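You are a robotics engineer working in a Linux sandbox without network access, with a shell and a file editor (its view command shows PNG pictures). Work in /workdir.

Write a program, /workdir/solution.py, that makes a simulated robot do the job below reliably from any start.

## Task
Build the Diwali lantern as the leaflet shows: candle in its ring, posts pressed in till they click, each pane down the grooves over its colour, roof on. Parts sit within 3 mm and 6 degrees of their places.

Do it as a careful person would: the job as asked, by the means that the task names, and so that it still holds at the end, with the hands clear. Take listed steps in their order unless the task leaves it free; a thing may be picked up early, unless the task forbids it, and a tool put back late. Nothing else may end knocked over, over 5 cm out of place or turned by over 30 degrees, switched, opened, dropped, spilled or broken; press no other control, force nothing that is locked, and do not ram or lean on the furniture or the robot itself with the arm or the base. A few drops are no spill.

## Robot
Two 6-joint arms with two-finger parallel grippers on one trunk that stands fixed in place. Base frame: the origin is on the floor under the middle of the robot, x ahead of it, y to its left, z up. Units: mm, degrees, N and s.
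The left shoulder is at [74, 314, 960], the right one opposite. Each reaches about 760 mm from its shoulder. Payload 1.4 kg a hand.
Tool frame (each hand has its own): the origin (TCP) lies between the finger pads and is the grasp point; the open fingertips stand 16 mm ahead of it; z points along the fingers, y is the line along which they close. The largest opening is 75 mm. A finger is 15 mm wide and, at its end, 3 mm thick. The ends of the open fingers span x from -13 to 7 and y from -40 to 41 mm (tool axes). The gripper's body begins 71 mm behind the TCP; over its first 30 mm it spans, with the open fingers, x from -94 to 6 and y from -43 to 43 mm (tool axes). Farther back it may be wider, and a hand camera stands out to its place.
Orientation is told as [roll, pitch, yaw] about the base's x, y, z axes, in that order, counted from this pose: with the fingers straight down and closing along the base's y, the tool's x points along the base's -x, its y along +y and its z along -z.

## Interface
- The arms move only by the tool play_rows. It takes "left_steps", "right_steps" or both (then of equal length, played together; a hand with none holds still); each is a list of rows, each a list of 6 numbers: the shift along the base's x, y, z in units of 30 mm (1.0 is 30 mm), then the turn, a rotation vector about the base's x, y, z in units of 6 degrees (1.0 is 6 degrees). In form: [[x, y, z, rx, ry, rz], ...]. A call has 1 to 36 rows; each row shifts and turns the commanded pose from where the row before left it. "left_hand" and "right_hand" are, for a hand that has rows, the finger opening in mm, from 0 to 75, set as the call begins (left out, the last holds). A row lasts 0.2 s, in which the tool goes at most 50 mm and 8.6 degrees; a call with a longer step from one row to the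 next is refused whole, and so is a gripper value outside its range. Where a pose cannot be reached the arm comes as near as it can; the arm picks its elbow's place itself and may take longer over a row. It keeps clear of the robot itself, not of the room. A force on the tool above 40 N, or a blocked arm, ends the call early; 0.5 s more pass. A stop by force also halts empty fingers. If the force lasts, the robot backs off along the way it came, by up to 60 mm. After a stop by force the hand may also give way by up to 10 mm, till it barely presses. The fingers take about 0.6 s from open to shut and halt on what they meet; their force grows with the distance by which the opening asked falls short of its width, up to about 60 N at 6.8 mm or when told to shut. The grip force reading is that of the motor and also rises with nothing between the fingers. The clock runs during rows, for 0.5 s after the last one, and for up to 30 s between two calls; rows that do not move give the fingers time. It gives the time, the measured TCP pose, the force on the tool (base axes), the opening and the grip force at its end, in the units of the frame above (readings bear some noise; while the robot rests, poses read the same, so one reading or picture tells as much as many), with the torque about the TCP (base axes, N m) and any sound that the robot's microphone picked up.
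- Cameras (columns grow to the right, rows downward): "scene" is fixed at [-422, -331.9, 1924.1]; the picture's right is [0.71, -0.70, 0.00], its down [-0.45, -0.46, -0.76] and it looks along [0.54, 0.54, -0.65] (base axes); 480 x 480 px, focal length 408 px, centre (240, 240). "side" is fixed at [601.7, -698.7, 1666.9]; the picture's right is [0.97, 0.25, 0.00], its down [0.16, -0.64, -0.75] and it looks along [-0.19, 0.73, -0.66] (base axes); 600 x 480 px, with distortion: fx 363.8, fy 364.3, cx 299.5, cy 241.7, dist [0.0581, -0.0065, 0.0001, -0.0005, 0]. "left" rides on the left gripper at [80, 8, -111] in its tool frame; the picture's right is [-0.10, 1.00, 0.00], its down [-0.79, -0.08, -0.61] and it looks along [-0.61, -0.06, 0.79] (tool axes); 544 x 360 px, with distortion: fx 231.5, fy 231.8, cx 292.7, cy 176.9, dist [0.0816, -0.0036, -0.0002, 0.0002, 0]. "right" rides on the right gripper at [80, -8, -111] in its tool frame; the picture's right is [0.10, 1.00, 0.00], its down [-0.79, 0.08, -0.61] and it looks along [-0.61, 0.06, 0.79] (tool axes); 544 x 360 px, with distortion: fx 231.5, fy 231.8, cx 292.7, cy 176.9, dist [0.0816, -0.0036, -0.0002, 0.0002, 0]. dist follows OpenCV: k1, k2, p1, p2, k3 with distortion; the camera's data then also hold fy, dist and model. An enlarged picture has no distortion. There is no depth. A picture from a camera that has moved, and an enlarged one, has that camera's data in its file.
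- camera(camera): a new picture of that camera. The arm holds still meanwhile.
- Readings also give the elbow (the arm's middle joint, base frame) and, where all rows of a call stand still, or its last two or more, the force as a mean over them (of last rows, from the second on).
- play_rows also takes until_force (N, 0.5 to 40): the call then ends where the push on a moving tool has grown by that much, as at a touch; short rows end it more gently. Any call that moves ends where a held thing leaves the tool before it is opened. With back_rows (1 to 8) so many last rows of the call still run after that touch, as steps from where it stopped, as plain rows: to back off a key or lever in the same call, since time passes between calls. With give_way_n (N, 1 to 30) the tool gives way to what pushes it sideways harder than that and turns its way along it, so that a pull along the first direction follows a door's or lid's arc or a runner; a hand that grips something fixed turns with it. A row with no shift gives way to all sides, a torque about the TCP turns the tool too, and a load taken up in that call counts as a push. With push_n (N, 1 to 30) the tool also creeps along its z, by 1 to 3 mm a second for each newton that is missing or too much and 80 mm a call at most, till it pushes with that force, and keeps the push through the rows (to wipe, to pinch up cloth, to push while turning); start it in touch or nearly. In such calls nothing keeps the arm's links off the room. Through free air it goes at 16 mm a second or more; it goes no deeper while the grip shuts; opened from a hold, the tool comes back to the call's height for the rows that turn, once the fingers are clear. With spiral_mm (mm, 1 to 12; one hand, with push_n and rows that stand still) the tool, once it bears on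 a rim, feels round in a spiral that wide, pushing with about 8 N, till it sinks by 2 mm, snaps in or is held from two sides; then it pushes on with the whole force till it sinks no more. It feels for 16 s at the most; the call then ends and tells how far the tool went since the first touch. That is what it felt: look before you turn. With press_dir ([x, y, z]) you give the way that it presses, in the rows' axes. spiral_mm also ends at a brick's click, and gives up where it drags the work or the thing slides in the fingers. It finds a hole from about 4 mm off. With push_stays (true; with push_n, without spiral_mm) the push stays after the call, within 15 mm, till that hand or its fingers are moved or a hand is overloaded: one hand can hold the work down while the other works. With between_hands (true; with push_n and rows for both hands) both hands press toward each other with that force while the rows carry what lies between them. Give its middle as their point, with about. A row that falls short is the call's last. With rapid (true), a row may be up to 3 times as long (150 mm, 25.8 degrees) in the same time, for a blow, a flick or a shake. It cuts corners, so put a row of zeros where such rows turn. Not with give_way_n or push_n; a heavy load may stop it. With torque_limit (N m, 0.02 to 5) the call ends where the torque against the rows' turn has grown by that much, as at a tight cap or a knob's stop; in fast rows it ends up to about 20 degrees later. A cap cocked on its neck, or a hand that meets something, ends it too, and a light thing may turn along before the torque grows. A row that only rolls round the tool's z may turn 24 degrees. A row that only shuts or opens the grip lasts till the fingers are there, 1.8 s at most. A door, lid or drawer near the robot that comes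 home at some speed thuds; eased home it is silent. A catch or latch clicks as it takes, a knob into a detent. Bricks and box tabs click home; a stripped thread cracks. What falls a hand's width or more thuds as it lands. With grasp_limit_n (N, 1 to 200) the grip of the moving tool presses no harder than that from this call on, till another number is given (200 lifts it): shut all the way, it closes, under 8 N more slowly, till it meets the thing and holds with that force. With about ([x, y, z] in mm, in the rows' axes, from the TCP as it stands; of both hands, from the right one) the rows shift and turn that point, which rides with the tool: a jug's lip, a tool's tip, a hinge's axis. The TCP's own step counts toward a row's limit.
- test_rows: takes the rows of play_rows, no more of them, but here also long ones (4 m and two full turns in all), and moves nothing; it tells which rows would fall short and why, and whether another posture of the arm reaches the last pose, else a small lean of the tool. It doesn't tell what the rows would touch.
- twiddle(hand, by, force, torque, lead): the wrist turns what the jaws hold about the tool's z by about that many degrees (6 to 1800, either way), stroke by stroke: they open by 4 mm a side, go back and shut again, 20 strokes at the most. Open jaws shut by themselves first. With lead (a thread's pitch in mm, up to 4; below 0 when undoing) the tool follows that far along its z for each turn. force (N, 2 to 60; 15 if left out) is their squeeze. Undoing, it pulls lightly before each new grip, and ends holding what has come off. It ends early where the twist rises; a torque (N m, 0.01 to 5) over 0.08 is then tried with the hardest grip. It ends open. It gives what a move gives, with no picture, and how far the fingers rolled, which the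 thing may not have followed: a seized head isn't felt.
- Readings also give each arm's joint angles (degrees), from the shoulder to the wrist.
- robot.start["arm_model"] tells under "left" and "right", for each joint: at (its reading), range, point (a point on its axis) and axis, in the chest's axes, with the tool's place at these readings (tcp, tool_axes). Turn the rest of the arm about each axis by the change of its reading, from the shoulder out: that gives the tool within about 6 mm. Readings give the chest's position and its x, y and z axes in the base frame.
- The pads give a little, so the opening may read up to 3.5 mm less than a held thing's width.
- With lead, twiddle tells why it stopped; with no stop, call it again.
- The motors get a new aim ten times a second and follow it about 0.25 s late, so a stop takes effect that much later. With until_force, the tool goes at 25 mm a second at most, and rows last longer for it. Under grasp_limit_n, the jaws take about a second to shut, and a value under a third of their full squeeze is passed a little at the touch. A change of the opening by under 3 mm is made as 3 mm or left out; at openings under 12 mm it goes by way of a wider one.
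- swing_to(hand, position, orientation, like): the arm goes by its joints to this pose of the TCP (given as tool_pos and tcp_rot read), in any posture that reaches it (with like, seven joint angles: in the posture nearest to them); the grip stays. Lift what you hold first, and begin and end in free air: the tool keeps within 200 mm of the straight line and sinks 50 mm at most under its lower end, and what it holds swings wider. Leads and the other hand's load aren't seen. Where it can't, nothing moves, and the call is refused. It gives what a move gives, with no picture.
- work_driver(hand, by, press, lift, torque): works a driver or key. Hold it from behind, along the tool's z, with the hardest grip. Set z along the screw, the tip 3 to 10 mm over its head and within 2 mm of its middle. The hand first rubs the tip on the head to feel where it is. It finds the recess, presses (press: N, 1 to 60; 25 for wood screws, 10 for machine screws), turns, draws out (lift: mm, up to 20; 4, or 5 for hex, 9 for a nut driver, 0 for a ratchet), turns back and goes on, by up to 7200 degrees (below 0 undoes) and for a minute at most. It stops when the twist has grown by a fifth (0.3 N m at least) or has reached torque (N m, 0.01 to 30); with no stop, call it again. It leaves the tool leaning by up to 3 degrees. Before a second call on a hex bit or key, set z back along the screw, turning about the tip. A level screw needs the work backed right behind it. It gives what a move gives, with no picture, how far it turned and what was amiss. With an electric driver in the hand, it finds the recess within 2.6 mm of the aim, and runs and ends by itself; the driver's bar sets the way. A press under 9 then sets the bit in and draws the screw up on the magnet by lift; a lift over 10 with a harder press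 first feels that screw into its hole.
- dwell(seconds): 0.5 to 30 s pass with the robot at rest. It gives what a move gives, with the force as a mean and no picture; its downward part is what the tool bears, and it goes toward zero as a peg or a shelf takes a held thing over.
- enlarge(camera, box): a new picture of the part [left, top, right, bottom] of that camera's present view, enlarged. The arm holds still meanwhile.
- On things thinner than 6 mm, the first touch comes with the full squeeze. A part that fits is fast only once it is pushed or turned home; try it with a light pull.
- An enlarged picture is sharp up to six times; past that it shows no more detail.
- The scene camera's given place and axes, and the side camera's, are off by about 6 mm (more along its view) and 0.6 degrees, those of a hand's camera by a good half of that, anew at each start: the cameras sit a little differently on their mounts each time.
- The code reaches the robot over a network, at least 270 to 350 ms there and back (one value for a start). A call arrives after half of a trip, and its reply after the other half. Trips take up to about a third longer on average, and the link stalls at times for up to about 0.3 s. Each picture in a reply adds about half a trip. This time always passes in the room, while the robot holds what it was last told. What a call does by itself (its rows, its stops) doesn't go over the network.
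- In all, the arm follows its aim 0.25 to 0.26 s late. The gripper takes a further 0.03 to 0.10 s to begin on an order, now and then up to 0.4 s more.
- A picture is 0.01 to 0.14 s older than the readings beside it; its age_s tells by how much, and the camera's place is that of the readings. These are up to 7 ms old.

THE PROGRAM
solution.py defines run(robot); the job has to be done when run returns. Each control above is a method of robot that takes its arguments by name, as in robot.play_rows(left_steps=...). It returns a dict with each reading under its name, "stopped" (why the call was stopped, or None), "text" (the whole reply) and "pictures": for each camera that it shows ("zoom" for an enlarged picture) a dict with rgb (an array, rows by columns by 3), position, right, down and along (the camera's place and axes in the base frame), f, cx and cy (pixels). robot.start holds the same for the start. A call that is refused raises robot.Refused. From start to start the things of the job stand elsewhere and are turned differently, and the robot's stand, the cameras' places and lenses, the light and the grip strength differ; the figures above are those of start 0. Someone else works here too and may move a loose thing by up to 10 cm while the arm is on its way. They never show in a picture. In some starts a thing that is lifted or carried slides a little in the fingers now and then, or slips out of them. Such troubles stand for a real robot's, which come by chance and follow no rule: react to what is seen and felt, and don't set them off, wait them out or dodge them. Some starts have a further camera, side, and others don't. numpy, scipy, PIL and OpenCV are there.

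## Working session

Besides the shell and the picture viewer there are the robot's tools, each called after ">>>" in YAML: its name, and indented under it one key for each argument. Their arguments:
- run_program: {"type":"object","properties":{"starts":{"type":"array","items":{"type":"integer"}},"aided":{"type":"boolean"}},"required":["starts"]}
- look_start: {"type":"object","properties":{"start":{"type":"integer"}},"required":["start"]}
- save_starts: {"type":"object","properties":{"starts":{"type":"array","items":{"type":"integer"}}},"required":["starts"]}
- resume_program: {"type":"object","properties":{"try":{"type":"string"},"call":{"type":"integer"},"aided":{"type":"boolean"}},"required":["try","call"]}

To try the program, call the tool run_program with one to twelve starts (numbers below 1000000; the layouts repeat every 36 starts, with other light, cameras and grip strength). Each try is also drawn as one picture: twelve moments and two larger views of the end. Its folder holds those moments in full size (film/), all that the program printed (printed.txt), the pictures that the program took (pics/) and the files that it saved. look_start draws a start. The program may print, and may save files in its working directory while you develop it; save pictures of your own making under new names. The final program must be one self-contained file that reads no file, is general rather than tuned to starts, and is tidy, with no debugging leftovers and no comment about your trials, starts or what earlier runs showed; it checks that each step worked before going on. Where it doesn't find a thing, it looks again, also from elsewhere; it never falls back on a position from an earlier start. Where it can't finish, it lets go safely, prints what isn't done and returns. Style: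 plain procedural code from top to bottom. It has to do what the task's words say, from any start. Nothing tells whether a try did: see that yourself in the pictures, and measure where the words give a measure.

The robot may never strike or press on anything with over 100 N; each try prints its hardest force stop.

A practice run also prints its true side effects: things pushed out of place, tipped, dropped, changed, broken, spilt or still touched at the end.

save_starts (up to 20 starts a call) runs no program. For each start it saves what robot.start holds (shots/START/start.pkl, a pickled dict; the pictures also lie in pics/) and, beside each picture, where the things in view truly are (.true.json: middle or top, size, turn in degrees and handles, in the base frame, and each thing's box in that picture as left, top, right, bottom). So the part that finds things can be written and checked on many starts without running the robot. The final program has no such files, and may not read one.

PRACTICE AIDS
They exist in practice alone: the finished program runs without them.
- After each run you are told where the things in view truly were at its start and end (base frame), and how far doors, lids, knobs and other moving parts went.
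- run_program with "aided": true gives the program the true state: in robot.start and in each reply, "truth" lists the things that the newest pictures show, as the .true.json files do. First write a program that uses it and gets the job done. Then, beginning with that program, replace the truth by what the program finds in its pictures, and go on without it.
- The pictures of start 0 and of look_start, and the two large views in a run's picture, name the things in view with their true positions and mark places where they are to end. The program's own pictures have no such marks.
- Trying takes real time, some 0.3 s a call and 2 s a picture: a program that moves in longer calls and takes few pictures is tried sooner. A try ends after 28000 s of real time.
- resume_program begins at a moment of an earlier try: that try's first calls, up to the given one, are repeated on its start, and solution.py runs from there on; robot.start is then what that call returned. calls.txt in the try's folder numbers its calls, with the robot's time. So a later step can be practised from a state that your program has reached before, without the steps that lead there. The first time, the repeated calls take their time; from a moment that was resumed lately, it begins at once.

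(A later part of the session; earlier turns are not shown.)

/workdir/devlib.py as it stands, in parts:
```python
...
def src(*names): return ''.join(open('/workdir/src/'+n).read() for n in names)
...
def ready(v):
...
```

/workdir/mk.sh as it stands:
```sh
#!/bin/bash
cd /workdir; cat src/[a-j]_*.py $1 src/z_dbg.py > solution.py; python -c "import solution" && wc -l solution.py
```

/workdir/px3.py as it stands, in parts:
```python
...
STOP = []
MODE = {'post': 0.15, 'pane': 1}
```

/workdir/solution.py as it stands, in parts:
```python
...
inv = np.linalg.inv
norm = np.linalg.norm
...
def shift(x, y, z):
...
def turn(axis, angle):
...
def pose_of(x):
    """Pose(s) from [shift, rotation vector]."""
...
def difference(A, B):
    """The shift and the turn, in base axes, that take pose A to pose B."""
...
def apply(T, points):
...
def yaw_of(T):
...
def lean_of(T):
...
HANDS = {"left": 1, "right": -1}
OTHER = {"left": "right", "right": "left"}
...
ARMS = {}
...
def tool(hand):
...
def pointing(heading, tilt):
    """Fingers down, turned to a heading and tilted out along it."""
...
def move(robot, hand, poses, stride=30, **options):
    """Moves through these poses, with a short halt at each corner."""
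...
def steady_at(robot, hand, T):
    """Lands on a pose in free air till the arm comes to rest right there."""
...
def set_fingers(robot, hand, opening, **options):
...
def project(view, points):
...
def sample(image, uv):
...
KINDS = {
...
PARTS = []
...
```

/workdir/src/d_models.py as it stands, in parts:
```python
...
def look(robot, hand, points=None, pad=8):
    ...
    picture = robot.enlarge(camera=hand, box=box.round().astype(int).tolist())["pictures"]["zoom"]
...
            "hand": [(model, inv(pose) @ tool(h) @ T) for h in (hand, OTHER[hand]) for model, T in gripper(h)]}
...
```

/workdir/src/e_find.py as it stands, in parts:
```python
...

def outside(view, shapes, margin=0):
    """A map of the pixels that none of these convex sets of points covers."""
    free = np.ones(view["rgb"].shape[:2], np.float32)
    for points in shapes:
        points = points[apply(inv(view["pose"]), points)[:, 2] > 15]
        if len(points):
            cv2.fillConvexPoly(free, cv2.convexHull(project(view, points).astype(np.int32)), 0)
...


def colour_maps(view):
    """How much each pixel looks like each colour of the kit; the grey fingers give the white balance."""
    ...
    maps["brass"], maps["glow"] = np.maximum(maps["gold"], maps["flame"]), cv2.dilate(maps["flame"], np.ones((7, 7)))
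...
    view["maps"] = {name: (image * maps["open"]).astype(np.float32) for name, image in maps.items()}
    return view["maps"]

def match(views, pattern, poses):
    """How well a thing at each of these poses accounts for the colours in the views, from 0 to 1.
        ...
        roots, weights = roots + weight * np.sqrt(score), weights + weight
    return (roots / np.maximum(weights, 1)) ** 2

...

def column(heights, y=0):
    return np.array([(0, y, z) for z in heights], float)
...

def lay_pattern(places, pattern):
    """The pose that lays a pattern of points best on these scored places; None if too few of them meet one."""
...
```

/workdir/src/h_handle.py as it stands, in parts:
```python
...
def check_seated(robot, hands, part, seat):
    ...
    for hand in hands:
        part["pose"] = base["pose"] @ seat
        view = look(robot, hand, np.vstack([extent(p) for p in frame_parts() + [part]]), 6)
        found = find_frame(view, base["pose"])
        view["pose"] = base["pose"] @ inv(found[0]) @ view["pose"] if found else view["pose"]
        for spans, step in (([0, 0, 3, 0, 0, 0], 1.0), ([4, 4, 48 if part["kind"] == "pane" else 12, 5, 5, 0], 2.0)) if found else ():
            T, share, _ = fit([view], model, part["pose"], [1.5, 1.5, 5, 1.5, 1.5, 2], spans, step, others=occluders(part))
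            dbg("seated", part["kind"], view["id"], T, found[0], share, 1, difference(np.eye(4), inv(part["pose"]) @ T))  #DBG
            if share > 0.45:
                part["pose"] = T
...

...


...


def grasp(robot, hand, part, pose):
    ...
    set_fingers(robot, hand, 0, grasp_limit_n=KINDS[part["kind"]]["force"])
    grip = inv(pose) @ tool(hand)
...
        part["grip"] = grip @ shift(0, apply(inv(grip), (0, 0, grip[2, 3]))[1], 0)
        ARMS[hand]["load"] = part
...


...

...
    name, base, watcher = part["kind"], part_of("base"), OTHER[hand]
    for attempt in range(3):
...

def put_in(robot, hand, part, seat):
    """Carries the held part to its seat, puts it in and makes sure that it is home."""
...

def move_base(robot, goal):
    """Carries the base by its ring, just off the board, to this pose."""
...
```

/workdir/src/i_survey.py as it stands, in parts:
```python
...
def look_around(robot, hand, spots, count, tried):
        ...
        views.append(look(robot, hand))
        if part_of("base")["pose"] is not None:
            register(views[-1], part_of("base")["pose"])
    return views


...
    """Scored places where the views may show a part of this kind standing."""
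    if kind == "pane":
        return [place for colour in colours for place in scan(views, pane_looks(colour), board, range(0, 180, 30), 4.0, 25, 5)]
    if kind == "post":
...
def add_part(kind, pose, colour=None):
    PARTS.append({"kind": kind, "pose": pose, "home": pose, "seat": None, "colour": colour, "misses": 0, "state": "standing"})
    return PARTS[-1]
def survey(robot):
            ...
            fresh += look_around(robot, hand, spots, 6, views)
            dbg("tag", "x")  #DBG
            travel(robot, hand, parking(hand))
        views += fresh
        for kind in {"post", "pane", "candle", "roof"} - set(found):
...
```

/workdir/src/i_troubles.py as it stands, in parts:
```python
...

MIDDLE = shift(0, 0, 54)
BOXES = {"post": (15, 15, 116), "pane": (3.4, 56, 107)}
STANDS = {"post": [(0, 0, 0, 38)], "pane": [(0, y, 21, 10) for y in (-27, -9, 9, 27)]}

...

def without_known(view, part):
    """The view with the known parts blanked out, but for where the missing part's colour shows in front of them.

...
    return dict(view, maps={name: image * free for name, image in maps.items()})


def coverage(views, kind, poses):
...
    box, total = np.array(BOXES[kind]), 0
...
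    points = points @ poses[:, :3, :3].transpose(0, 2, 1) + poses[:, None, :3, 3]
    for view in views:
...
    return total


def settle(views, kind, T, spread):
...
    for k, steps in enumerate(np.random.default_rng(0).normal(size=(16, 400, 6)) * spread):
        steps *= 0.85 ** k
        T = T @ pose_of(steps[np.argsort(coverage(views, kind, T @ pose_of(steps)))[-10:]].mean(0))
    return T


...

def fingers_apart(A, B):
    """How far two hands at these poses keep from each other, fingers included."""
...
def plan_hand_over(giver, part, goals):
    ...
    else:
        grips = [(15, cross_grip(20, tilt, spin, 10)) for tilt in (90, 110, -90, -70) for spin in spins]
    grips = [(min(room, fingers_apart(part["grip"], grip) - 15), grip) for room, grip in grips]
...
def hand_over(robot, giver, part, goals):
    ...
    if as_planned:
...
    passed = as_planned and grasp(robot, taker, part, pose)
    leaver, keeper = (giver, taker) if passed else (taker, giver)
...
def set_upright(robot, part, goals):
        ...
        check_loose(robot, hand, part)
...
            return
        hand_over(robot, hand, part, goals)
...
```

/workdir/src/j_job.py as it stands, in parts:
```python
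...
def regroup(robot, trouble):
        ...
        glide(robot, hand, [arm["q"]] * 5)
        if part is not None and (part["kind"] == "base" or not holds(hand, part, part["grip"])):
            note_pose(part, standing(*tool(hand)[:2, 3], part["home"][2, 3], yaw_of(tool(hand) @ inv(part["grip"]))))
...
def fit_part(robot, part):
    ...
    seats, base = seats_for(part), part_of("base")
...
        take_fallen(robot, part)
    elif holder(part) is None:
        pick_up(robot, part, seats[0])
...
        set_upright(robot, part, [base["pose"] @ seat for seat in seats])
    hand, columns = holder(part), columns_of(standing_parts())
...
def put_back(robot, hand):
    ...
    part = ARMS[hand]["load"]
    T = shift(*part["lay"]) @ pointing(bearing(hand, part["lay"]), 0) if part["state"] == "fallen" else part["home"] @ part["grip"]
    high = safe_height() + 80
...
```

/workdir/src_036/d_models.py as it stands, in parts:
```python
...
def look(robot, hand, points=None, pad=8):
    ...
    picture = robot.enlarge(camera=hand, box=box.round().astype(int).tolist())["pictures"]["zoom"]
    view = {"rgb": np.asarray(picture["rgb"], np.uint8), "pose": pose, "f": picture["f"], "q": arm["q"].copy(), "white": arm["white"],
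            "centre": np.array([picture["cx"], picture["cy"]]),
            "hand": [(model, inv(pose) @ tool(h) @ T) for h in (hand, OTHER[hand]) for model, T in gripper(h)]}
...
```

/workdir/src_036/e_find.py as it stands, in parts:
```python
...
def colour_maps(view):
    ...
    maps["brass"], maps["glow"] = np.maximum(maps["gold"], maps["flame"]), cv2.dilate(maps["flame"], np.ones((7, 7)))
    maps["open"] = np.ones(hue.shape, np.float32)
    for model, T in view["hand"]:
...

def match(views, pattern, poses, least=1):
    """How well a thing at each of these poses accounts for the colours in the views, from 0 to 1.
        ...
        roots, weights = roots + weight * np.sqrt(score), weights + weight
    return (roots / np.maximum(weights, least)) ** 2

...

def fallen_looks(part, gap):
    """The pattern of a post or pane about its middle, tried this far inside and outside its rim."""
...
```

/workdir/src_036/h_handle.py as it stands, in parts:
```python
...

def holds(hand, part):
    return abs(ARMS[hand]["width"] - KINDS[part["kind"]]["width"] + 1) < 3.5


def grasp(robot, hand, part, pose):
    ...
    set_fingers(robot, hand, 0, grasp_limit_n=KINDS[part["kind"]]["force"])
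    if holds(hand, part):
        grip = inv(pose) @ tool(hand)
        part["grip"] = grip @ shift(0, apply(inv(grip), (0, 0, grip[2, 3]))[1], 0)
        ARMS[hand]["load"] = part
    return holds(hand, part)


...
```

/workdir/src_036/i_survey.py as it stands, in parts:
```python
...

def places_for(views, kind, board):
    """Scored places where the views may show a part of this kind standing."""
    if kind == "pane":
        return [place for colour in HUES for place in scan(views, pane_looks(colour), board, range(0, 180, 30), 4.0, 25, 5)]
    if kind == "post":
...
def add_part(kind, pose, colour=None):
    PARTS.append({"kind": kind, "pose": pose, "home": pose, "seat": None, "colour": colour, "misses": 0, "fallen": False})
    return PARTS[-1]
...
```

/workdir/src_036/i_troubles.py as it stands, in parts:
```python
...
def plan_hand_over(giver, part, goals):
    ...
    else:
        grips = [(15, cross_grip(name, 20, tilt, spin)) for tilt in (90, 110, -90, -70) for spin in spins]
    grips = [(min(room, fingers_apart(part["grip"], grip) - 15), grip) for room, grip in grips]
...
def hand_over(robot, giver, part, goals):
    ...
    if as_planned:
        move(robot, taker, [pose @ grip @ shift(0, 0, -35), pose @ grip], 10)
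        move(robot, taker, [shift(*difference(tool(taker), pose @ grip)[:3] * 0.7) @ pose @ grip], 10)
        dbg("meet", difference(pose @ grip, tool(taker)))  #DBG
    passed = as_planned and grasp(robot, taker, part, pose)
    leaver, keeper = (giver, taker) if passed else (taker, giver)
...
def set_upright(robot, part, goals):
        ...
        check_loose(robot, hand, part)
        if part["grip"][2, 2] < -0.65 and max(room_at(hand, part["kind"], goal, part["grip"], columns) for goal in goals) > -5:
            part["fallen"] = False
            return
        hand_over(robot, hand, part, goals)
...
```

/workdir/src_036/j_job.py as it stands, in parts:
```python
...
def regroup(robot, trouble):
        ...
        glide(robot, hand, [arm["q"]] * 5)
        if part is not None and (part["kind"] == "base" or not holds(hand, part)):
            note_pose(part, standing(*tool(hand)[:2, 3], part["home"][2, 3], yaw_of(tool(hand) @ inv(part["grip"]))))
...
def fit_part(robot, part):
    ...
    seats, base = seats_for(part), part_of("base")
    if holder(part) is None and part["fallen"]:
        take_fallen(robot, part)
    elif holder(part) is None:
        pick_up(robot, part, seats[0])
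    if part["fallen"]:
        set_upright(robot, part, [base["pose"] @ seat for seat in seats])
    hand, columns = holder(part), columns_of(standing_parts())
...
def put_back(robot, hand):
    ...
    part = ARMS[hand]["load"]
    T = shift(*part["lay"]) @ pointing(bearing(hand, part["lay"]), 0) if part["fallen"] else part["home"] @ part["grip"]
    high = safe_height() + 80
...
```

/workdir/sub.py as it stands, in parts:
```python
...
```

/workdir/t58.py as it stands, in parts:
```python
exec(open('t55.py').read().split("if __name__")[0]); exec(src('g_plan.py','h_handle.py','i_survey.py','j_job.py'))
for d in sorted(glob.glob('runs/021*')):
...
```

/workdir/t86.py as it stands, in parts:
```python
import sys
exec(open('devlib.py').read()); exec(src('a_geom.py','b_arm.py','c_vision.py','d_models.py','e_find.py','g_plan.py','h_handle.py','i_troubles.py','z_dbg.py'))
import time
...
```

View /workdir/v/a.png

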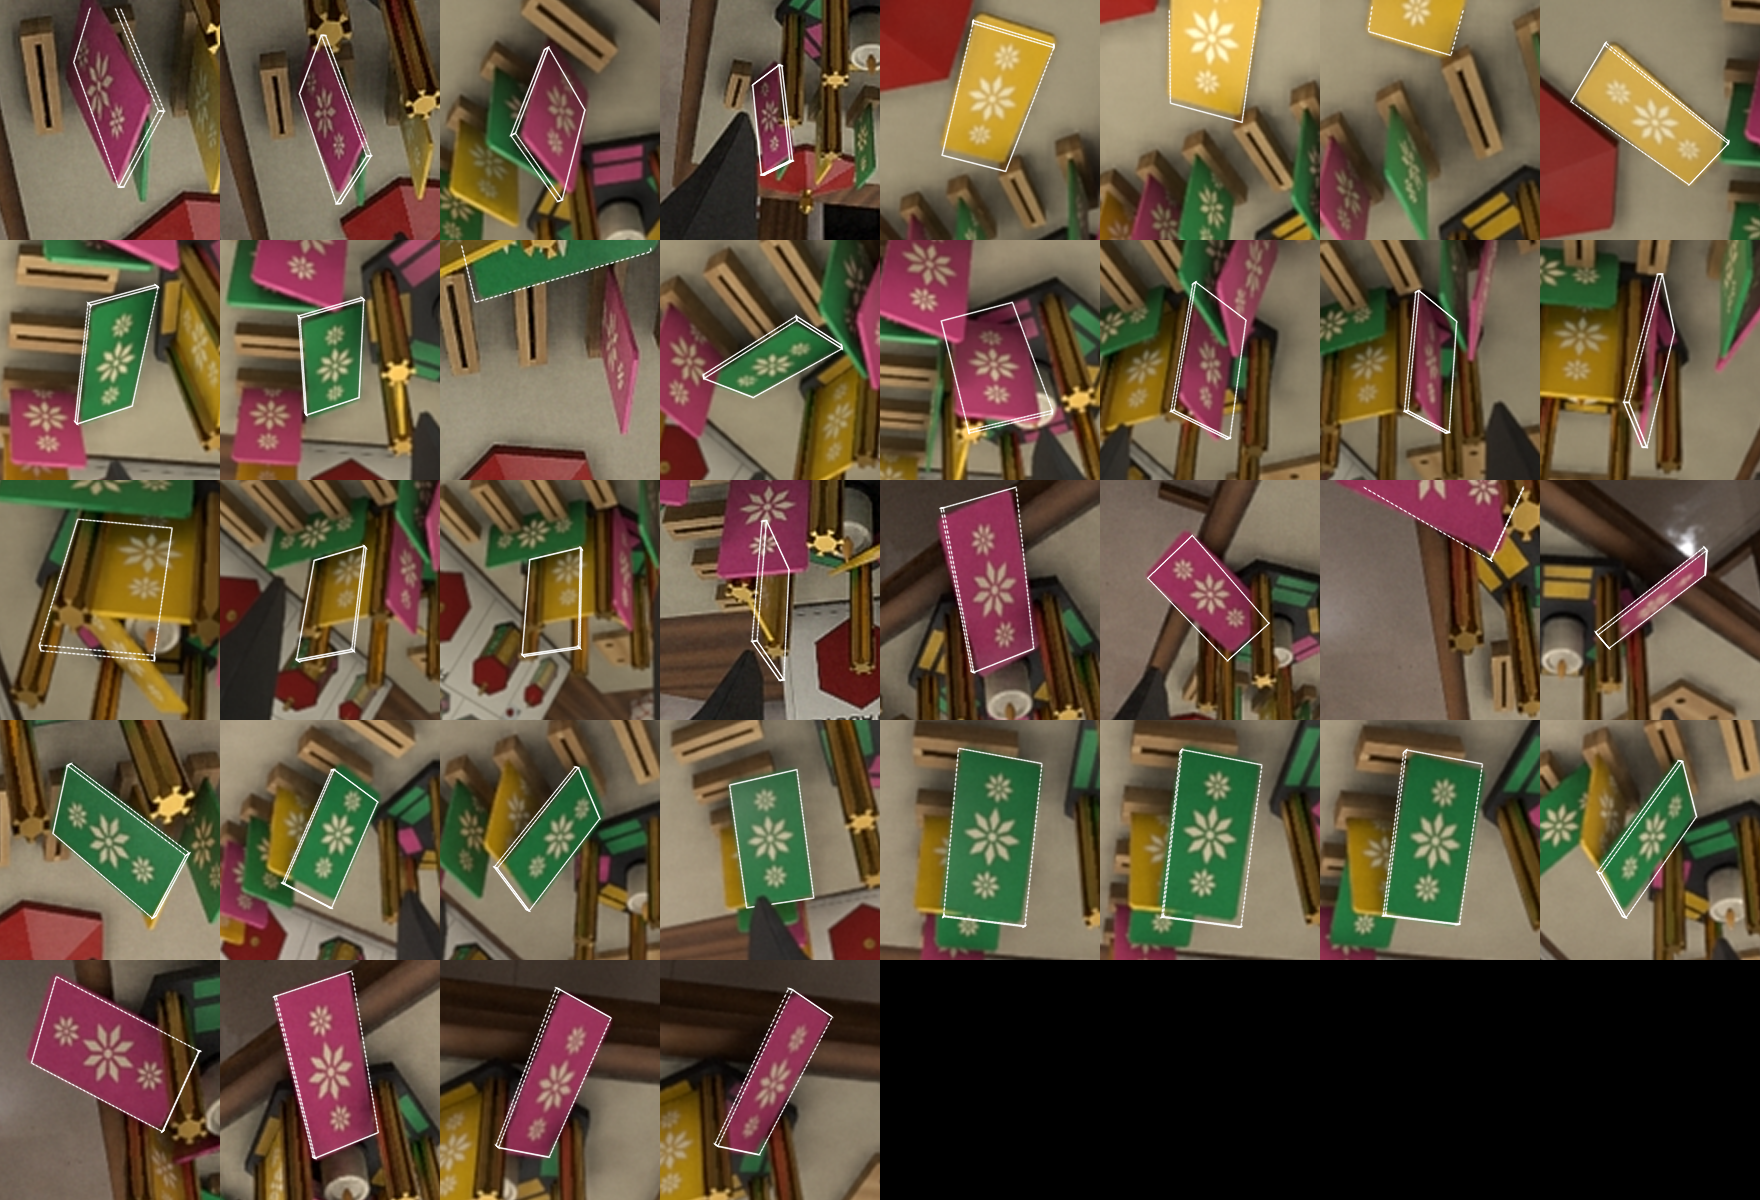

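```bash
cd /workdir && cp -r src src_036 && python - <<'E'
from sub import sub
sub('e_find.py','def match(views, pattern, poses, least=1):','def match(views, pattern, poses):')
sub('e_find.py','np.maximum(weights, least)','np.maximum(weights, 1)')
s=open('src/e_find.py').read()
a=s.index('def settle'); b=s.index('def column(')
s=s[:a]+s[b:]
a=s.index('def fallen_looks'); b=s.index('def lay_pattern')
s=s[:a]+s[b:]
a=s.index('    maps["open"] = np.ones(hue.shape'); b=s.index('    view["maps"] = {')
s=s[:a]+'''    maps["open"] = outside(view, [apply(view["pose"] @ T, model["samples"][:, :3]) for model, T in view["hand"]])
'''+s[b:]
s=s.replace('def colour_maps(view):','''def outside(view, shapes, margin=0):
    """A map of the pixels that none of these convex sets of points covers."""
    free = np.ones(view["rgb"].shape[:2], np.float32)
    for points in shapes:
        points = points[apply(inv(view["pose"]), points)[:, 2] > 15]
        if len(points):
            cv2.fillConvexPoly(free, cv2.convexHull(project(view, points).astype(np.int32)), 0)
    return cv2.erode(free, np.ones((2 * margin + 1, 2 * margin + 1)))


def colour_maps(view):''')
open('src/e_find.py','w').write(s)

s=open('src/i_troubles.py').read()
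a=s.index('def without_known'); b=s.index('def fingers_apart')
s=s[:a]+'''def without_known(view, part):
    """The view with the known parts blanked out, but for where the missing part's colour shows in front of them.

    Its map "evidence" is 1 where that colour shows, -1 where another does and 0 where nothing can be told."""
    base, maps, hue = part_of("base"), colour_maps(view), part["colour"] or "yellow"
    others, own = [p for p in standing_parts() if p is not base], maps[part["colour"] or "brass"]
    alike = [extent(p) for p in others if (p["colour"] or "yellow") == hue]
    alike += [apply(base["pose"] @ turn("z", 60 * k), mirrored([(40, 20, 0), (74, 20, 0)])) for k in range(6) if base["marks"][k] == hue]
    free = outside(view, alike, int(view["f"] / 70)) * np.maximum(outside(view, map(extent, others)), own > 0.3)
    own = cv2.morphologyEx(own, cv2.MORPH_CLOSE, np.ones((2 * int(view["f"] / 100) + 1,) * 2))
    maps = dict(maps, evidence=(2 * own - 1) * maps["open"])
    return dict(view, maps={name: image * free for name, image in maps.items()})


def coverage(views, kind, poses):
    """How much of its own colour, less other colours, a post or pane would cover with its middle at these poses."""
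    box, total = np.array(BOXES[kind]), 0
    points = np.array([(0, (0.618 * k + 0.5) % 1 - 0.5, (k + 0.5) / 55 - 0.5) for k in range(55)]) * box
    points = points @ poses[:, :3, :3].transpose(0, 2, 1) + poses[:, None, :3, 3]
    for view in views:
        rays = (view["pose"][:3, 3] - poses[:, :3, 3]) / 300
        area = abs(np.einsum("ni,nij->nj", rays, poses[:, :3, :3])) @ (box[0] / box) / norm(rays, axis=1) ** 3
        total += area * sample(view["maps"]["evidence"], project(view, points)).mean(1)
    return total


def settle(views, kind, T, spread):
    """The pose round T, along and about its axes, with the best coverage."""
    for k, steps in enumerate(np.random.default_rng(0).normal(size=(16, 400, 6)) * spread):
        steps *= 0.85 ** k
        T = T @ pose_of(steps[np.argsort(coverage(views, kind, T @ pose_of(steps)))[-10:]].mean(0))
    return T


def fallen_places(views, kind, board):
    """Scored poses, at any angle, in which the views together may show a post or pane."""
    spots, places = np.mgrid[170:720:7, -640:640:7, board - 10:board + 130:7].T, []
    votes = sum(sample(view["maps"]["evidence"], project(view, spots)) for view in views)
    spots = np.random.default_rng(0).choice(spots.reshape(-1, 3)[np.argsort(votes.ravel())[-2000:]], 40000)
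    poses = pose_of(np.c_[spots, Rotation.random(len(spots), random_state=0).as_rotvec(degrees=True)])
    scores = coverage(views, kind, poses)
    for _ in range(16):
        T = settle(views, kind, poses[scores.argmax()], [8, 8, 12, 12, 12, 20])
        scores[norm(spots - spots[scores.argmax()], axis=1) < 28] = -9
        places.append((coverage(views, kind, T[None])[0], T @ inv(MIDDLE)))
    return places


def likeliest(places, part):
    """The best few of these scored poses that keep apart from each other and from the known parts of this kind."""
    chosen, taken = [], [p["pose"] for p in standing_parts() if p["kind"] == part["kind"]]
    for score, T in sorted(places, key=lambda place: -place[0]):
        if score > 0.1 and len(chosen) < 3 and all(norm(difference(P @ MIDDLE, T @ MIDDLE)[:3]) > 15 for P in taken + chosen):
            dbg("place", part["kind"], score, T @ MIDDLE)  #DBG
            chosen.append(T)
    return chosen


def inspect_fallen(robot, part, views):
    """Checks a fallen post or pane from the places of the wide views that show it best, and measures it."""
    name, middle = part["kind"], part["pose"] @ MIDDLE
    for wide in sorted(views, key=lambda view: -coverage([view], name, middle[None])[0])[:2]:
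        travel(robot, wide["arm"], wide["pose"] @ inv(ARMS[wide["arm"]]["mount"]))
        view, part["pose"] = look(robot, wide["arm"], apply(middle, ring(40, 0, 6)) + column((-60, 60))[:, None] @ middle[:3, :3].T, 10), None
        T = settle([without_known(view, part)], name, middle, [4, 4, 5, 4, 4, 4])
        eye = apply(inv(T), view["pose"][:3, 3])
        T = T @ turn("z", np.degrees(np.arctan2(eye[1], eye[0])) * (name == "post"))
        share, part["pose"] = locate(view, part, T @ inv(MIDDLE), [10, 2, 7, 2, 8, 0] if name == "post" else [5, 3, 4, 3, 4, 6])
        if share > 0.54:
            return True
    return False


def find_again(robot, part):
    """Looks for a part in the seats that it may have dropped into, round the place where it was last known, then farther afield."""
    name, last, base, tried = part["kind"], part["pose"], part_of("base"), []
    board = base["pose"][2, 3] - 14
    free = sorted((hand for hand in HANDS if ARMS[hand]["load"] is None), key=lambda hand: -HANDS[hand] * last[1, 3])
    for seat in seats_for(part) if part is not base else ():
        part["pose"], part["state"] = base["pose"] @ seat, "dropped in"
        if norm(difference(last, part["pose"])[:2]) < 45 and inspect(robot, free[0], part):
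            return
    for reach, count in ((100, 3), (160, 3), (240, 4), (320, 5)):
        part["pose"], views = None, []
        spots = np.array([(last[0, 3] + x, last[1, 3] + y, board) for x, y in itertools.product(np.linspace(-reach, reach, 9), repeat=2)])
        for hand in free[::-1]:
            views += look_around(robot, hand, spots, count + (hand == free[0]), tried)
        tried += views
        views = views if part is base else [without_known(view, part) for view in views]
        dbg("state", [dict(p) for p in PARTS], dict(part), [(v["id"], v["pose"], v["white"]) for v in views])  #DBG
        options = [("fallen", T) for T in likeliest(fallen_places(views, name, board), part)] if name in BOXES else []
        options += [("standing", T) for T in likeliest(places_for(views, name, board, [part["colour"]]), part)]
        for state, T in options:
            note_pose(part, T @ turn("z", 60 * round((yaw_of(last) - yaw_of(T)) / 60) * (part is base)))
            hand = max(free, key=lambda hand: HANDS[hand] * T[1, 3])
            if inspect_fallen(robot, part, views) if state == "fallen" else inspect(robot, hand, part):
                part["state"] = "fallen" if lean_of(part["pose"]) > 5 and name in BOXES else "standing"
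                return
    note_pose(part, last)
    raise Trouble("the %s was not found again" % name)


def cross_grip(height, tilt, spin, depth):
    """The tool's pose, in the frame of a post or pane, whose fingertips reach so deep past its axis at this height."""
    return shift(0, 0, height) @ pointing(spin, tilt) @ shift(1, 0, depth - 16)


def grips_from_above(part):
    """The grips, in its own frame, that take a fallen post or pane near either end; a pane by its edges or its faces."""
    T, angles, post = part["pose"], range(-180, 180, 15), part["kind"] == "post"
    spin = np.degrees(np.arctan2(T[2, 1], T[2, 0])) * post
    grips = [cross_grip(height, tilt, spin + side, depth)
             for height, tilt, side, depth in itertools.product((12, 24, 36, 72, 84, 96), angles, (0, 180), [10] if post else [4, 10])]
    grips += [shift(0, y, z) @ turn("x", angle) @ cross_grip(0, 0, side, 10)
              for y, z, angle, side in itertools.product((-15, 15), (14, 93), angles, (-90, 90)) if not post]
    return [grip for grip in grips if (T @ grip)[2, 2] < -0.72 and apply(inv(grip), mirrored([(0, 28 * (not post), z) for z in (-5, 110)]))[:, 2].min() > -52]


def plan_lift(part):
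    """The hand and grip that leave the fingers most room round a fallen part, and the opening to come with."""
    stands = [placed_at(p["home"], STANDS[p["kind"]]) for p in PARTS if p["kind"] in STANDS]
    columns, plans = np.vstack([columns_of(standing_parts(part))] + stands), []
    floor = min(extent(part)[:, 2].min(), part_of("base")["pose"][2, 3] - 14)
    for hand, grip in itertools.product(HANDS, grips_from_above(part)):
        T, opening = part["pose"] @ grip, max(width_in(part, grip) + 15, 26)
        tips = placed_at(T, [(x, y * (opening / 2 + 2), 14, 2) for x in (-5, 2) for y in (-1, 1)])
        room = min(slack(hand, T @ shift(0, 0, -back), columns, opening) for back in (0, 45))
        aside = min(clearance(tips + (0, 0, 4, 0), columns), 3 * (tips[:, 2].min() - floor + 3))
        firm = apply(inv(grip), (0, 0, 54))[2] < 0 or tips[:, 2].min() < floor + 4
        merit = min(room, 10) + min(aside, 6) - 12 * T[2, 2] - 3 * part["misses"] * np.sin(7 * grip.sum()) + firm
        plans.append((merit, room, hand, grip, opening))
    if not plans or max(plan[1] for plan in plans) < -15:
        raise Trouble("no hand can reach the fallen " + part["kind"])
    dbg("plan", "fallen", *max(plans, key=lambda plan: plan[0]), part["pose"])  #DBG
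    return max(plans, key=lambda plan: plan[0])[2:]


def reach_in(robot, hand, T):
    """Goes forward along the fingers to a pose, and makes good what it misses by."""
    checked(move(robot, hand, [T @ shift(0, 0, -35), T], 10))
    checked(move(robot, hand, [shift(*0.7 * difference(tool(hand), T)[:3]) @ T], 10))
    dbg("meet", difference(T, tool(hand)))  #DBG


def take_fallen(robot, part):
    """Picks a fallen post or pane up as it lies."""
    hand, grip, opening = plan_lift(part)
    T = part["pose"] @ grip
    checked(travel(robot, hand, T @ shift(0, 0, -45), opening))
    steady_at(robot, hand, T @ shift(0, 0, -45))
    share, pose = locate(look(robot, hand, extent(part), 20), part, part["pose"], [7, 7, 7, 3, 3, 0])
    if share > 0.5:
        T, part["pose"] = shift(*difference(part["pose"] @ MIDDLE, pose @ MIDDLE)[:3]) @ T, pose
    reach_in(robot, hand, T)
    if not grasp(robot, hand, part, part["pose"]):
        part["misses"] += 1
        set_fingers(robot, hand, opening)
        move(robot, hand, [T @ shift(0, 0, -45)], 12)
        raise Trouble("the fingers missed the fallen " + part["kind"], part)
    part["lay"] = tool(hand)[:3, 3]
    checked(move(robot, hand, [shift(0, 0, 45) @ T], 12))
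    checked(move(robot, hand, [raised(hand, T, safe_height() + 70)]))


def lengthwise(part, grip):
    """Whether this grip comes along the part's length, and holds it as it has to be held to be put in."""
    return abs(grip[2, 2]) > 0.65 and width_in(part, grip) > 10


def check_loose(robot, hand, part):
    """Measures how a part that had fallen sits in the fingers. Either end of a pane may count as its top."""
    part["pose"] = tool(hand) @ inv(part["grip"])
    share, pose = locate(look(robot, hand, extent(part), 20), part, part["pose"], [4, 4, 6, 4, 8, 0])
    grip = inv(pose) @ tool(hand) if share > 0.5 else part["grip"]
    flip = part["kind"] == "pane" and (grip[2, 2] > 0 if lengthwise(part, grip) else grip[2, 3] > 54)
    part["grip"] = shift(0, 0, 107) @ turn("x", 180) @ grip if flip else grip


'''+s[b:]
s=s.replace('''MIDDLE = shift(0, 0, 54)
''','''MIDDLE = shift(0, 0, 54)
BOXES = {"post": (15, 15, 116), "pane": (3.4, 56, 107)}
''')
s=s.replace('cross_grip(name, 20, tilt, spin))','cross_grip(20, tilt, spin, 10))')
s=s.replace('''        move(robot, taker, [pose @ grip @ shift(0, 0, -35), pose @ grip], 10)
        move(robot, taker, [shift(*difference(tool(taker), pose @ grip)[:3] * 0.7) @ pose @ grip], 10)
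        dbg("meet", difference(pose @ grip, tool(taker)))  #DBG
''','''        reach_in(robot, taker, pose @ grip)
''')
s=s.replace('''        if part["grip"][2, 2] < -0.65 and max(room_at(hand, part["kind"], goal, part["grip"], columns) for goal in goals) > -5:
            part["fallen"] = False
''','''        grip = part["grip"]
        if lengthwise(part, grip) and grip[2, 2] < 0 and max(room_at(hand, part["kind"], goal, grip, columns) for goal in goals) > -5:
            part["state"] = "standing"
''')
open('src/i_troubles.py','w').write(s)

sub('d_models.py','''    view = {"rgb": np.asarray(picture["rgb"], np.uint8), "pose": pose, "f": picture["f"], "q": arm["q"].copy(), "white": arm["white"],
            "centre": np.array([picture["cx"], picture["cy"]]),''','''    view = {"rgb": np.asarray(picture["rgb"], np.uint8), "pose": pose, "f": picture["f"], "white": arm["white"],
            "centre": np.array([picture["cx"], picture["cy"]]), "arm": hand, "q": arm["q"].copy(),''')
sub('i_survey.py','def places_for(views, kind, board):','def places_for(views, kind, board, colours=HUES):')
sub('i_survey.py','for colour in HUES for place','for colour in colours for place')
sub('i_survey.py','"fallen": False}','"state": "standing"}')
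sub('h_handle.py','''def holds(hand, part):
    return abs(ARMS[hand]["width"] - KINDS[part["kind"]]["width"] + 1) < 3.5
''','''def width_in(part, grip):
    """How wide the part is between the fingers; a pane may be held by its faces."""
    return 3.4 if part["kind"] == "pane" and abs(grip[0, 1]) > 0.7 else KINDS[part["kind"]]["width"]


def holds(hand, part, grip):
    return ARMS[hand]["width"] > 0.9 and abs(ARMS[hand]["width"] - width_in(part, grip) + 1) < 3.5
''')
sub('h_handle.py','''    if holds(hand, part):
        grip = inv(pose) @ tool(hand)
        part["grip"] = grip @ shift(0, apply(inv(grip), (0, 0, grip[2, 3]))[1], 0)
        ARMS[hand]["load"] = part
    return holds(hand, part)
''','''    grip = inv(pose) @ tool(hand)
    if holds(hand, part, grip):
        part["grip"] = grip @ shift(0, apply(inv(grip), (0, 0, grip[2, 3]))[1], 0)
        ARMS[hand]["load"] = part
    return holds(hand, part, grip)
''')
sub('h_handle.py','''    part["pose"] = base["pose"] @ seat
    let_go(robot, hand, part)
    for attempt in range(3):
''','''    part["pose"] = base["pose"] @ seat
    let_go(robot, hand, part)
    make_sure(robot, hand, part, seat)


@@MAKESURE
    for attempt in range(3):
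''')
s=open('src/h_handle.py').read()
a=s.index('@@MAKESURE'); b=s.index('def move_base'); body=s[a:b].replace('@@MAKESURE','''def make_sure(robot, hand, part, seat):
    """Looks whether a part that has been let go is home, and presses it there if it is not."""
    name, base, watcher = part["kind"], part_of("base"), OTHER[hand]''')
s=s[:a]+s[b:]
s=s.replace('def put_in(',body+'def put_in(')
open('src/h_handle.py','w').write(s)
sub('j_job.py','not holds(hand, part))','not holds(hand, part, part["grip"]))')
sub('j_job.py','''    if holder(part) is None and part["fallen"]:
''','''    if part["state"] == "dropped in":
        hand = max(HANDS, key=lambda hand: HANDS[hand] * part["pose"][1, 3])
        part["state"], ARMS[hand]["heard"] = "standing", ""
        return make_sure(robot, hand, part, min(seats, key=lambda seat: norm(difference(base["pose"] @ seat, part["pose"])[:3])))
    if holder(part) is None and part["state"] == "fallen":
''')
sub('j_job.py','''    if part["fallen"]:
''','''    if part["state"] == "fallen":
''')
sub('j_job.py','if part["fallen"] else','if part["state"] == "fallen" else')
s=open('px3.py').read()
s=s.replace('''                    if kind == 'post': STOP.append(1)
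                    part['pose'] = None
''','''                    return
''').replace("if STOP or kind","if kind").replace("{'post': 0.15, 'pane': 0.7}","{'post': 0.15, 'pane': 1}")
open('px3.py','w').write(s)
E
./mk.sh px3.py; grep -n '"fallen"\]' solution.py; python -m pyflakes solution.py 2>&1 | head
```

```text
1838 solution.py
python3.13: No module named pyflakes
```

```bash
cd /workdir && python - <<'E'
from sub import sub
f='i_troubles.py'
sub(f,'[p for p in standing_parts() if p is not base], maps','[p for p in standing_parts(part) if p is not base], maps')
sub(f,'''        view, part["pose"] = look(robot, wide["arm"], apply(middle, ring(40, 0, 6)) + column((-60, 60))[:, None] @ middle[:3, :3].T, 10), None
''','''        view = look(robot, wide["arm"], extent(part), 22)
''')
sub(f,'''        share, part["pose"] = locate(view, part, T @ inv(MIDDLE), [10, 2, 7, 2, 8, 0] if name == "post" else [5, 3, 4, 3, 4, 6])
        if share > 0.54:
            return True
''','''        share, T = locate(view, part, T @ inv(MIDDLE), [10, 2, 7, 2, 8, 0] if name == "post" else [5, 3, 4, 3, 4, 6])
        if share > 0.54:
            part["pose"] = T
            return True
''')
sub(f,'[10] if post else [4, 10]','[10] if post else [10, 5]')
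sub(f,'''        firm = apply(inv(grip), (0, 0, 54))[2] < 0 or tips[:, 2].min() < floor + 4
        merit = min(room, 10) + min(aside, 6) - 12 * T[2, 2] - 3 * part["misses"] * np.sin(7 * grip.sum()) + firm
        plans.append((merit, room, hand, grip, opening))
''','''        plans.append((min(room, 10) + min(aside, 5) - 12 * T[2, 2] + 4 * part["misses"] * chance.random(), room, hand, grip, opening))
''')
sub(f,'''    floor = min(extent(part)[:, 2].min(), part_of("base")["pose"][2, 3] - 14)
''','''    floor, chance = min(extent(part)[:, 2].min(), part_of("base")["pose"][2, 3] - 14), np.random.default_rng(part["misses"])
''')
sub(f,'''and the opening to come with."""''','''and the opening to come with.

    After a miss, the next best ones get a chance too."""''')
sub(f,'''    part["lay"] = tool(hand)[:3, 3]
''','''    part["lay"], part["misses"] = tool(hand)[:3, 3], 0
''')
sub(f,'''        for hand in free[::-1]:
            views += look_around(robot, hand, spots, count + (hand == free[0]), tried)
''','''        for hand in free:
            views += look_around(robot, hand, spots, count + (hand == free[0]), tried)
''')
sub('i_survey.py','''            register(views[-1], part_of("base")["pose"])
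    return views
''','''            register(views[-1], part_of("base")["pose"])
    travel(robot, hand, parking(hand))
    return views
''')
sub('i_survey.py','''        if part_of("base")["pose"] is not None:
            register(views[-1]''','''        if part_of("base")["pose"] is not None:
            register(views[-1]''')
sub('i_survey.py','''            dbg("tag", "x")  #DBG
            travel(robot, hand, parking(hand))
''','''            dbg("tag", "x")  #DBG
''')
E
./mk.sh px3.py
cat > t89.py <<'E'
# offline smoke test of the search + planning on logged states
exec(open('t86.py').read().split('ims=[]')[0]); exec(src('i_survey.py','j_job.py'))
for h,s in HANDS.items(): ARMS[h]=dict(offset=np.zeros(6),load=None,width=75)
for d in ('runs/036_start3','runs/036_start8'):
    V,E=episodes(d)
    for e in E:
        parts,part,_=e[0]; PARTS[:]=parts
        ids=e[0][2]+(e[2][2][::2] if len(e)>2 else []); vs=[without_known(dict(ready(V[i]),pose=pose,white=w),part) for i,pose,w in ids]
        t0=time.time(); P=fallen_places(vs,'pane',parts[0]['pose'][2,3]-14); R=likeliest(P,part); part['pose']=R[0]; t1=time.time()
        try: hand,grip,op=plan_lift(part); a=LOG[-1]['a']; print('%.2f'%max(p[0] for p in P),len(R),apply(R[0],(0,0,54)),hand,'merit %.1f room %.1f'%a[1:3],op,grip[:3,3],grip[:3,2]*100,(R[0]@grip)[:3,2]*100,'%.1f %.1f s'%(t1-t0,time.time()-t1))
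        except Trouble as t: print(t)
E
python t89.py
```

```text
1839 solution.pyTraceback (most recent call last):
  File "/workdir/t89.py", line 9, in <module>
    t0=time.time(); P=fallen_places(vs,'pane',parts[0]['pose'][2,3]-14); R=likeliest(P,part); part['pose']=R[0]; t1=time.time()
                      ~~~~~~~~~~~~~^^^^^^^^^^^^^^^^^^^^^^^^^^^^^^^^^^^^
  File "<string>", line 1282, in fallen_places
  File "<string>", line 1264, in coverage
  File "<string>", line 347, in sample
cv2.error: OpenCV(4.12.0) /io/opencv/modules/imgproc/src/imgwarp.cpp:1713: error: (-215:Assertion failed) dst.cols < SHRT_MAX && dst.rows < SHRT_MAX && src.cols < SHRT_MAX && src.rows < SHRT_MAX in function 'remap'
```

```bash
cd /workdir && python - <<'E'
from sub import sub
sub('i_troubles.py','[-2000:]], 40000)','[-2000:]], 30000)')
E
./mk.sh px3.py; python t89.py
```

```text
1839 solution.py
0.74 3 [284. -69. 814.] right merit 22.7 room 7.6 71.7 [-7.  0. 64.] [71.  0. 71.] [ 53. -10. -84.] 1.6 0.2 s
0.65 3 [ 335. -178.  753.] right merit 19.0 room 3.9 71.7 [ 9.  0. 30.] [-87.   0. -50.] [ 22.  50. -84.] 0.9 0.2 s
0.87 3 [408. -31. 772.] left merit 6.3 room -6.3 71.7 [-11.   0.  10.] [97. -0. 26.] [-20. -42. -88.] 1.5 0.2 s
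0.71 3 [337. -11. 819.] right merit 18.8 room 3.4 26 [ -0. -16.   8.] [ 0. 26. 97.] [-24.   6. -97.] 1.0 0.2 s
0.78 3 [403. -25. 837.] right merit 26.8 room 20.5 26 [ -0. -12.  99.] [  0. -26. -97.] [ 15.   7. -99.] 1.5 0.2 s
0.74 2 [352.  33. 777.] left merit 12.2 room -2.0 71.7 [11.  0. 85.] [-100.    0.   -0.] [ 12. -63. -77.] 1.6 0.2 s
1.24 1 [ 467. -133.  820.] right merit 17.4 room 1.6 71.7 [-10.   0.  41.] [ 87.   0. -50.] [ 45.  -3. -89.] 1.5 0.2 s
1.47 3 [ 462. -132.  823.] right merit 26.8 room 10.5 71.7 [-5.  0. 88.] [ 71.   0. -71.] [ 18.  -7. -98.] 0.9 0.2 s
1.08 3 [349.  36. 776.] left merit 12.4 room -2.0 71.7 [-11.   0.  73.] [100.  -0.  -0.] [ 23. -58. -78.] 1.5 0.2 s
```

```bash
cd /workdir && python - <<'E'
from sub import sub
f='i_troubles.py'
sub(f,'''    columns, plans = np.vstack([columns_of(standing_parts(part))] + stands), []
    floor, chance = min(extent(part)[:, 2].min(), part_of("base")["pose"][2, 3] - 14), np.random.default_rng(part["misses"])
''','''    floor, chance = min(extent(part)[:, 2].min(), part_of("base")["pose"][2, 3] - 14), np.random.default_rng(part["misses"])
    columns, plans = np.vstack([columns_of(standing_parts(part)), (0, 0, floor - 6, 2000)] + stands), []
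''')
E
./mk.sh px3.py; python t89.py | cut -c1-90
```

```text
1839 solution.py
0.74 3 [284. -69. 814.] right merit 22.7 room 7.6 71.7 [-7.  0. 64.] [71.  0. 71.] [ 53. -
0.65 3 [ 335. -178.  753.] right merit 19.0 room 3.9 71.7 [ 9.  0. 30.] [-87.   0. -50.] [
0.87 3 [408. -31. 772.] left merit 6.3 room -6.3 71.7 [-11.   0.  10.] [97. -0. 26.] [-20.
0.71 3 [337. -11. 819.] right merit 18.8 room 3.4 26 [ -0. -16.   8.] [ 0. 26. 97.] [-24. 
0.78 3 [403. -25. 837.] right merit 26.8 room 20.5 26 [ -0. -12.  99.] [  0. -26. -97.] [ 
0.74 2 [352.  33. 777.] left merit 12.2 room -2.0 71.7 [11.  0. 85.] [-100.    0.   -0.] [
1.24 1 [ 467. -133.  820.] right merit 17.4 room 1.6 71.7 [-10.   0.  41.] [ 87.   0. -50.
1.47 3 [ 462. -132.  823.] right merit 26.8 room 10.5 71.7 [-5.  0. 88.] [ 71.   0. -71.] 
1.08 3 [349.  36. 776.] left merit 12.4 room -2.0 71.7 [-11.   0.  73.] [100.  -0.  -0.] [
```

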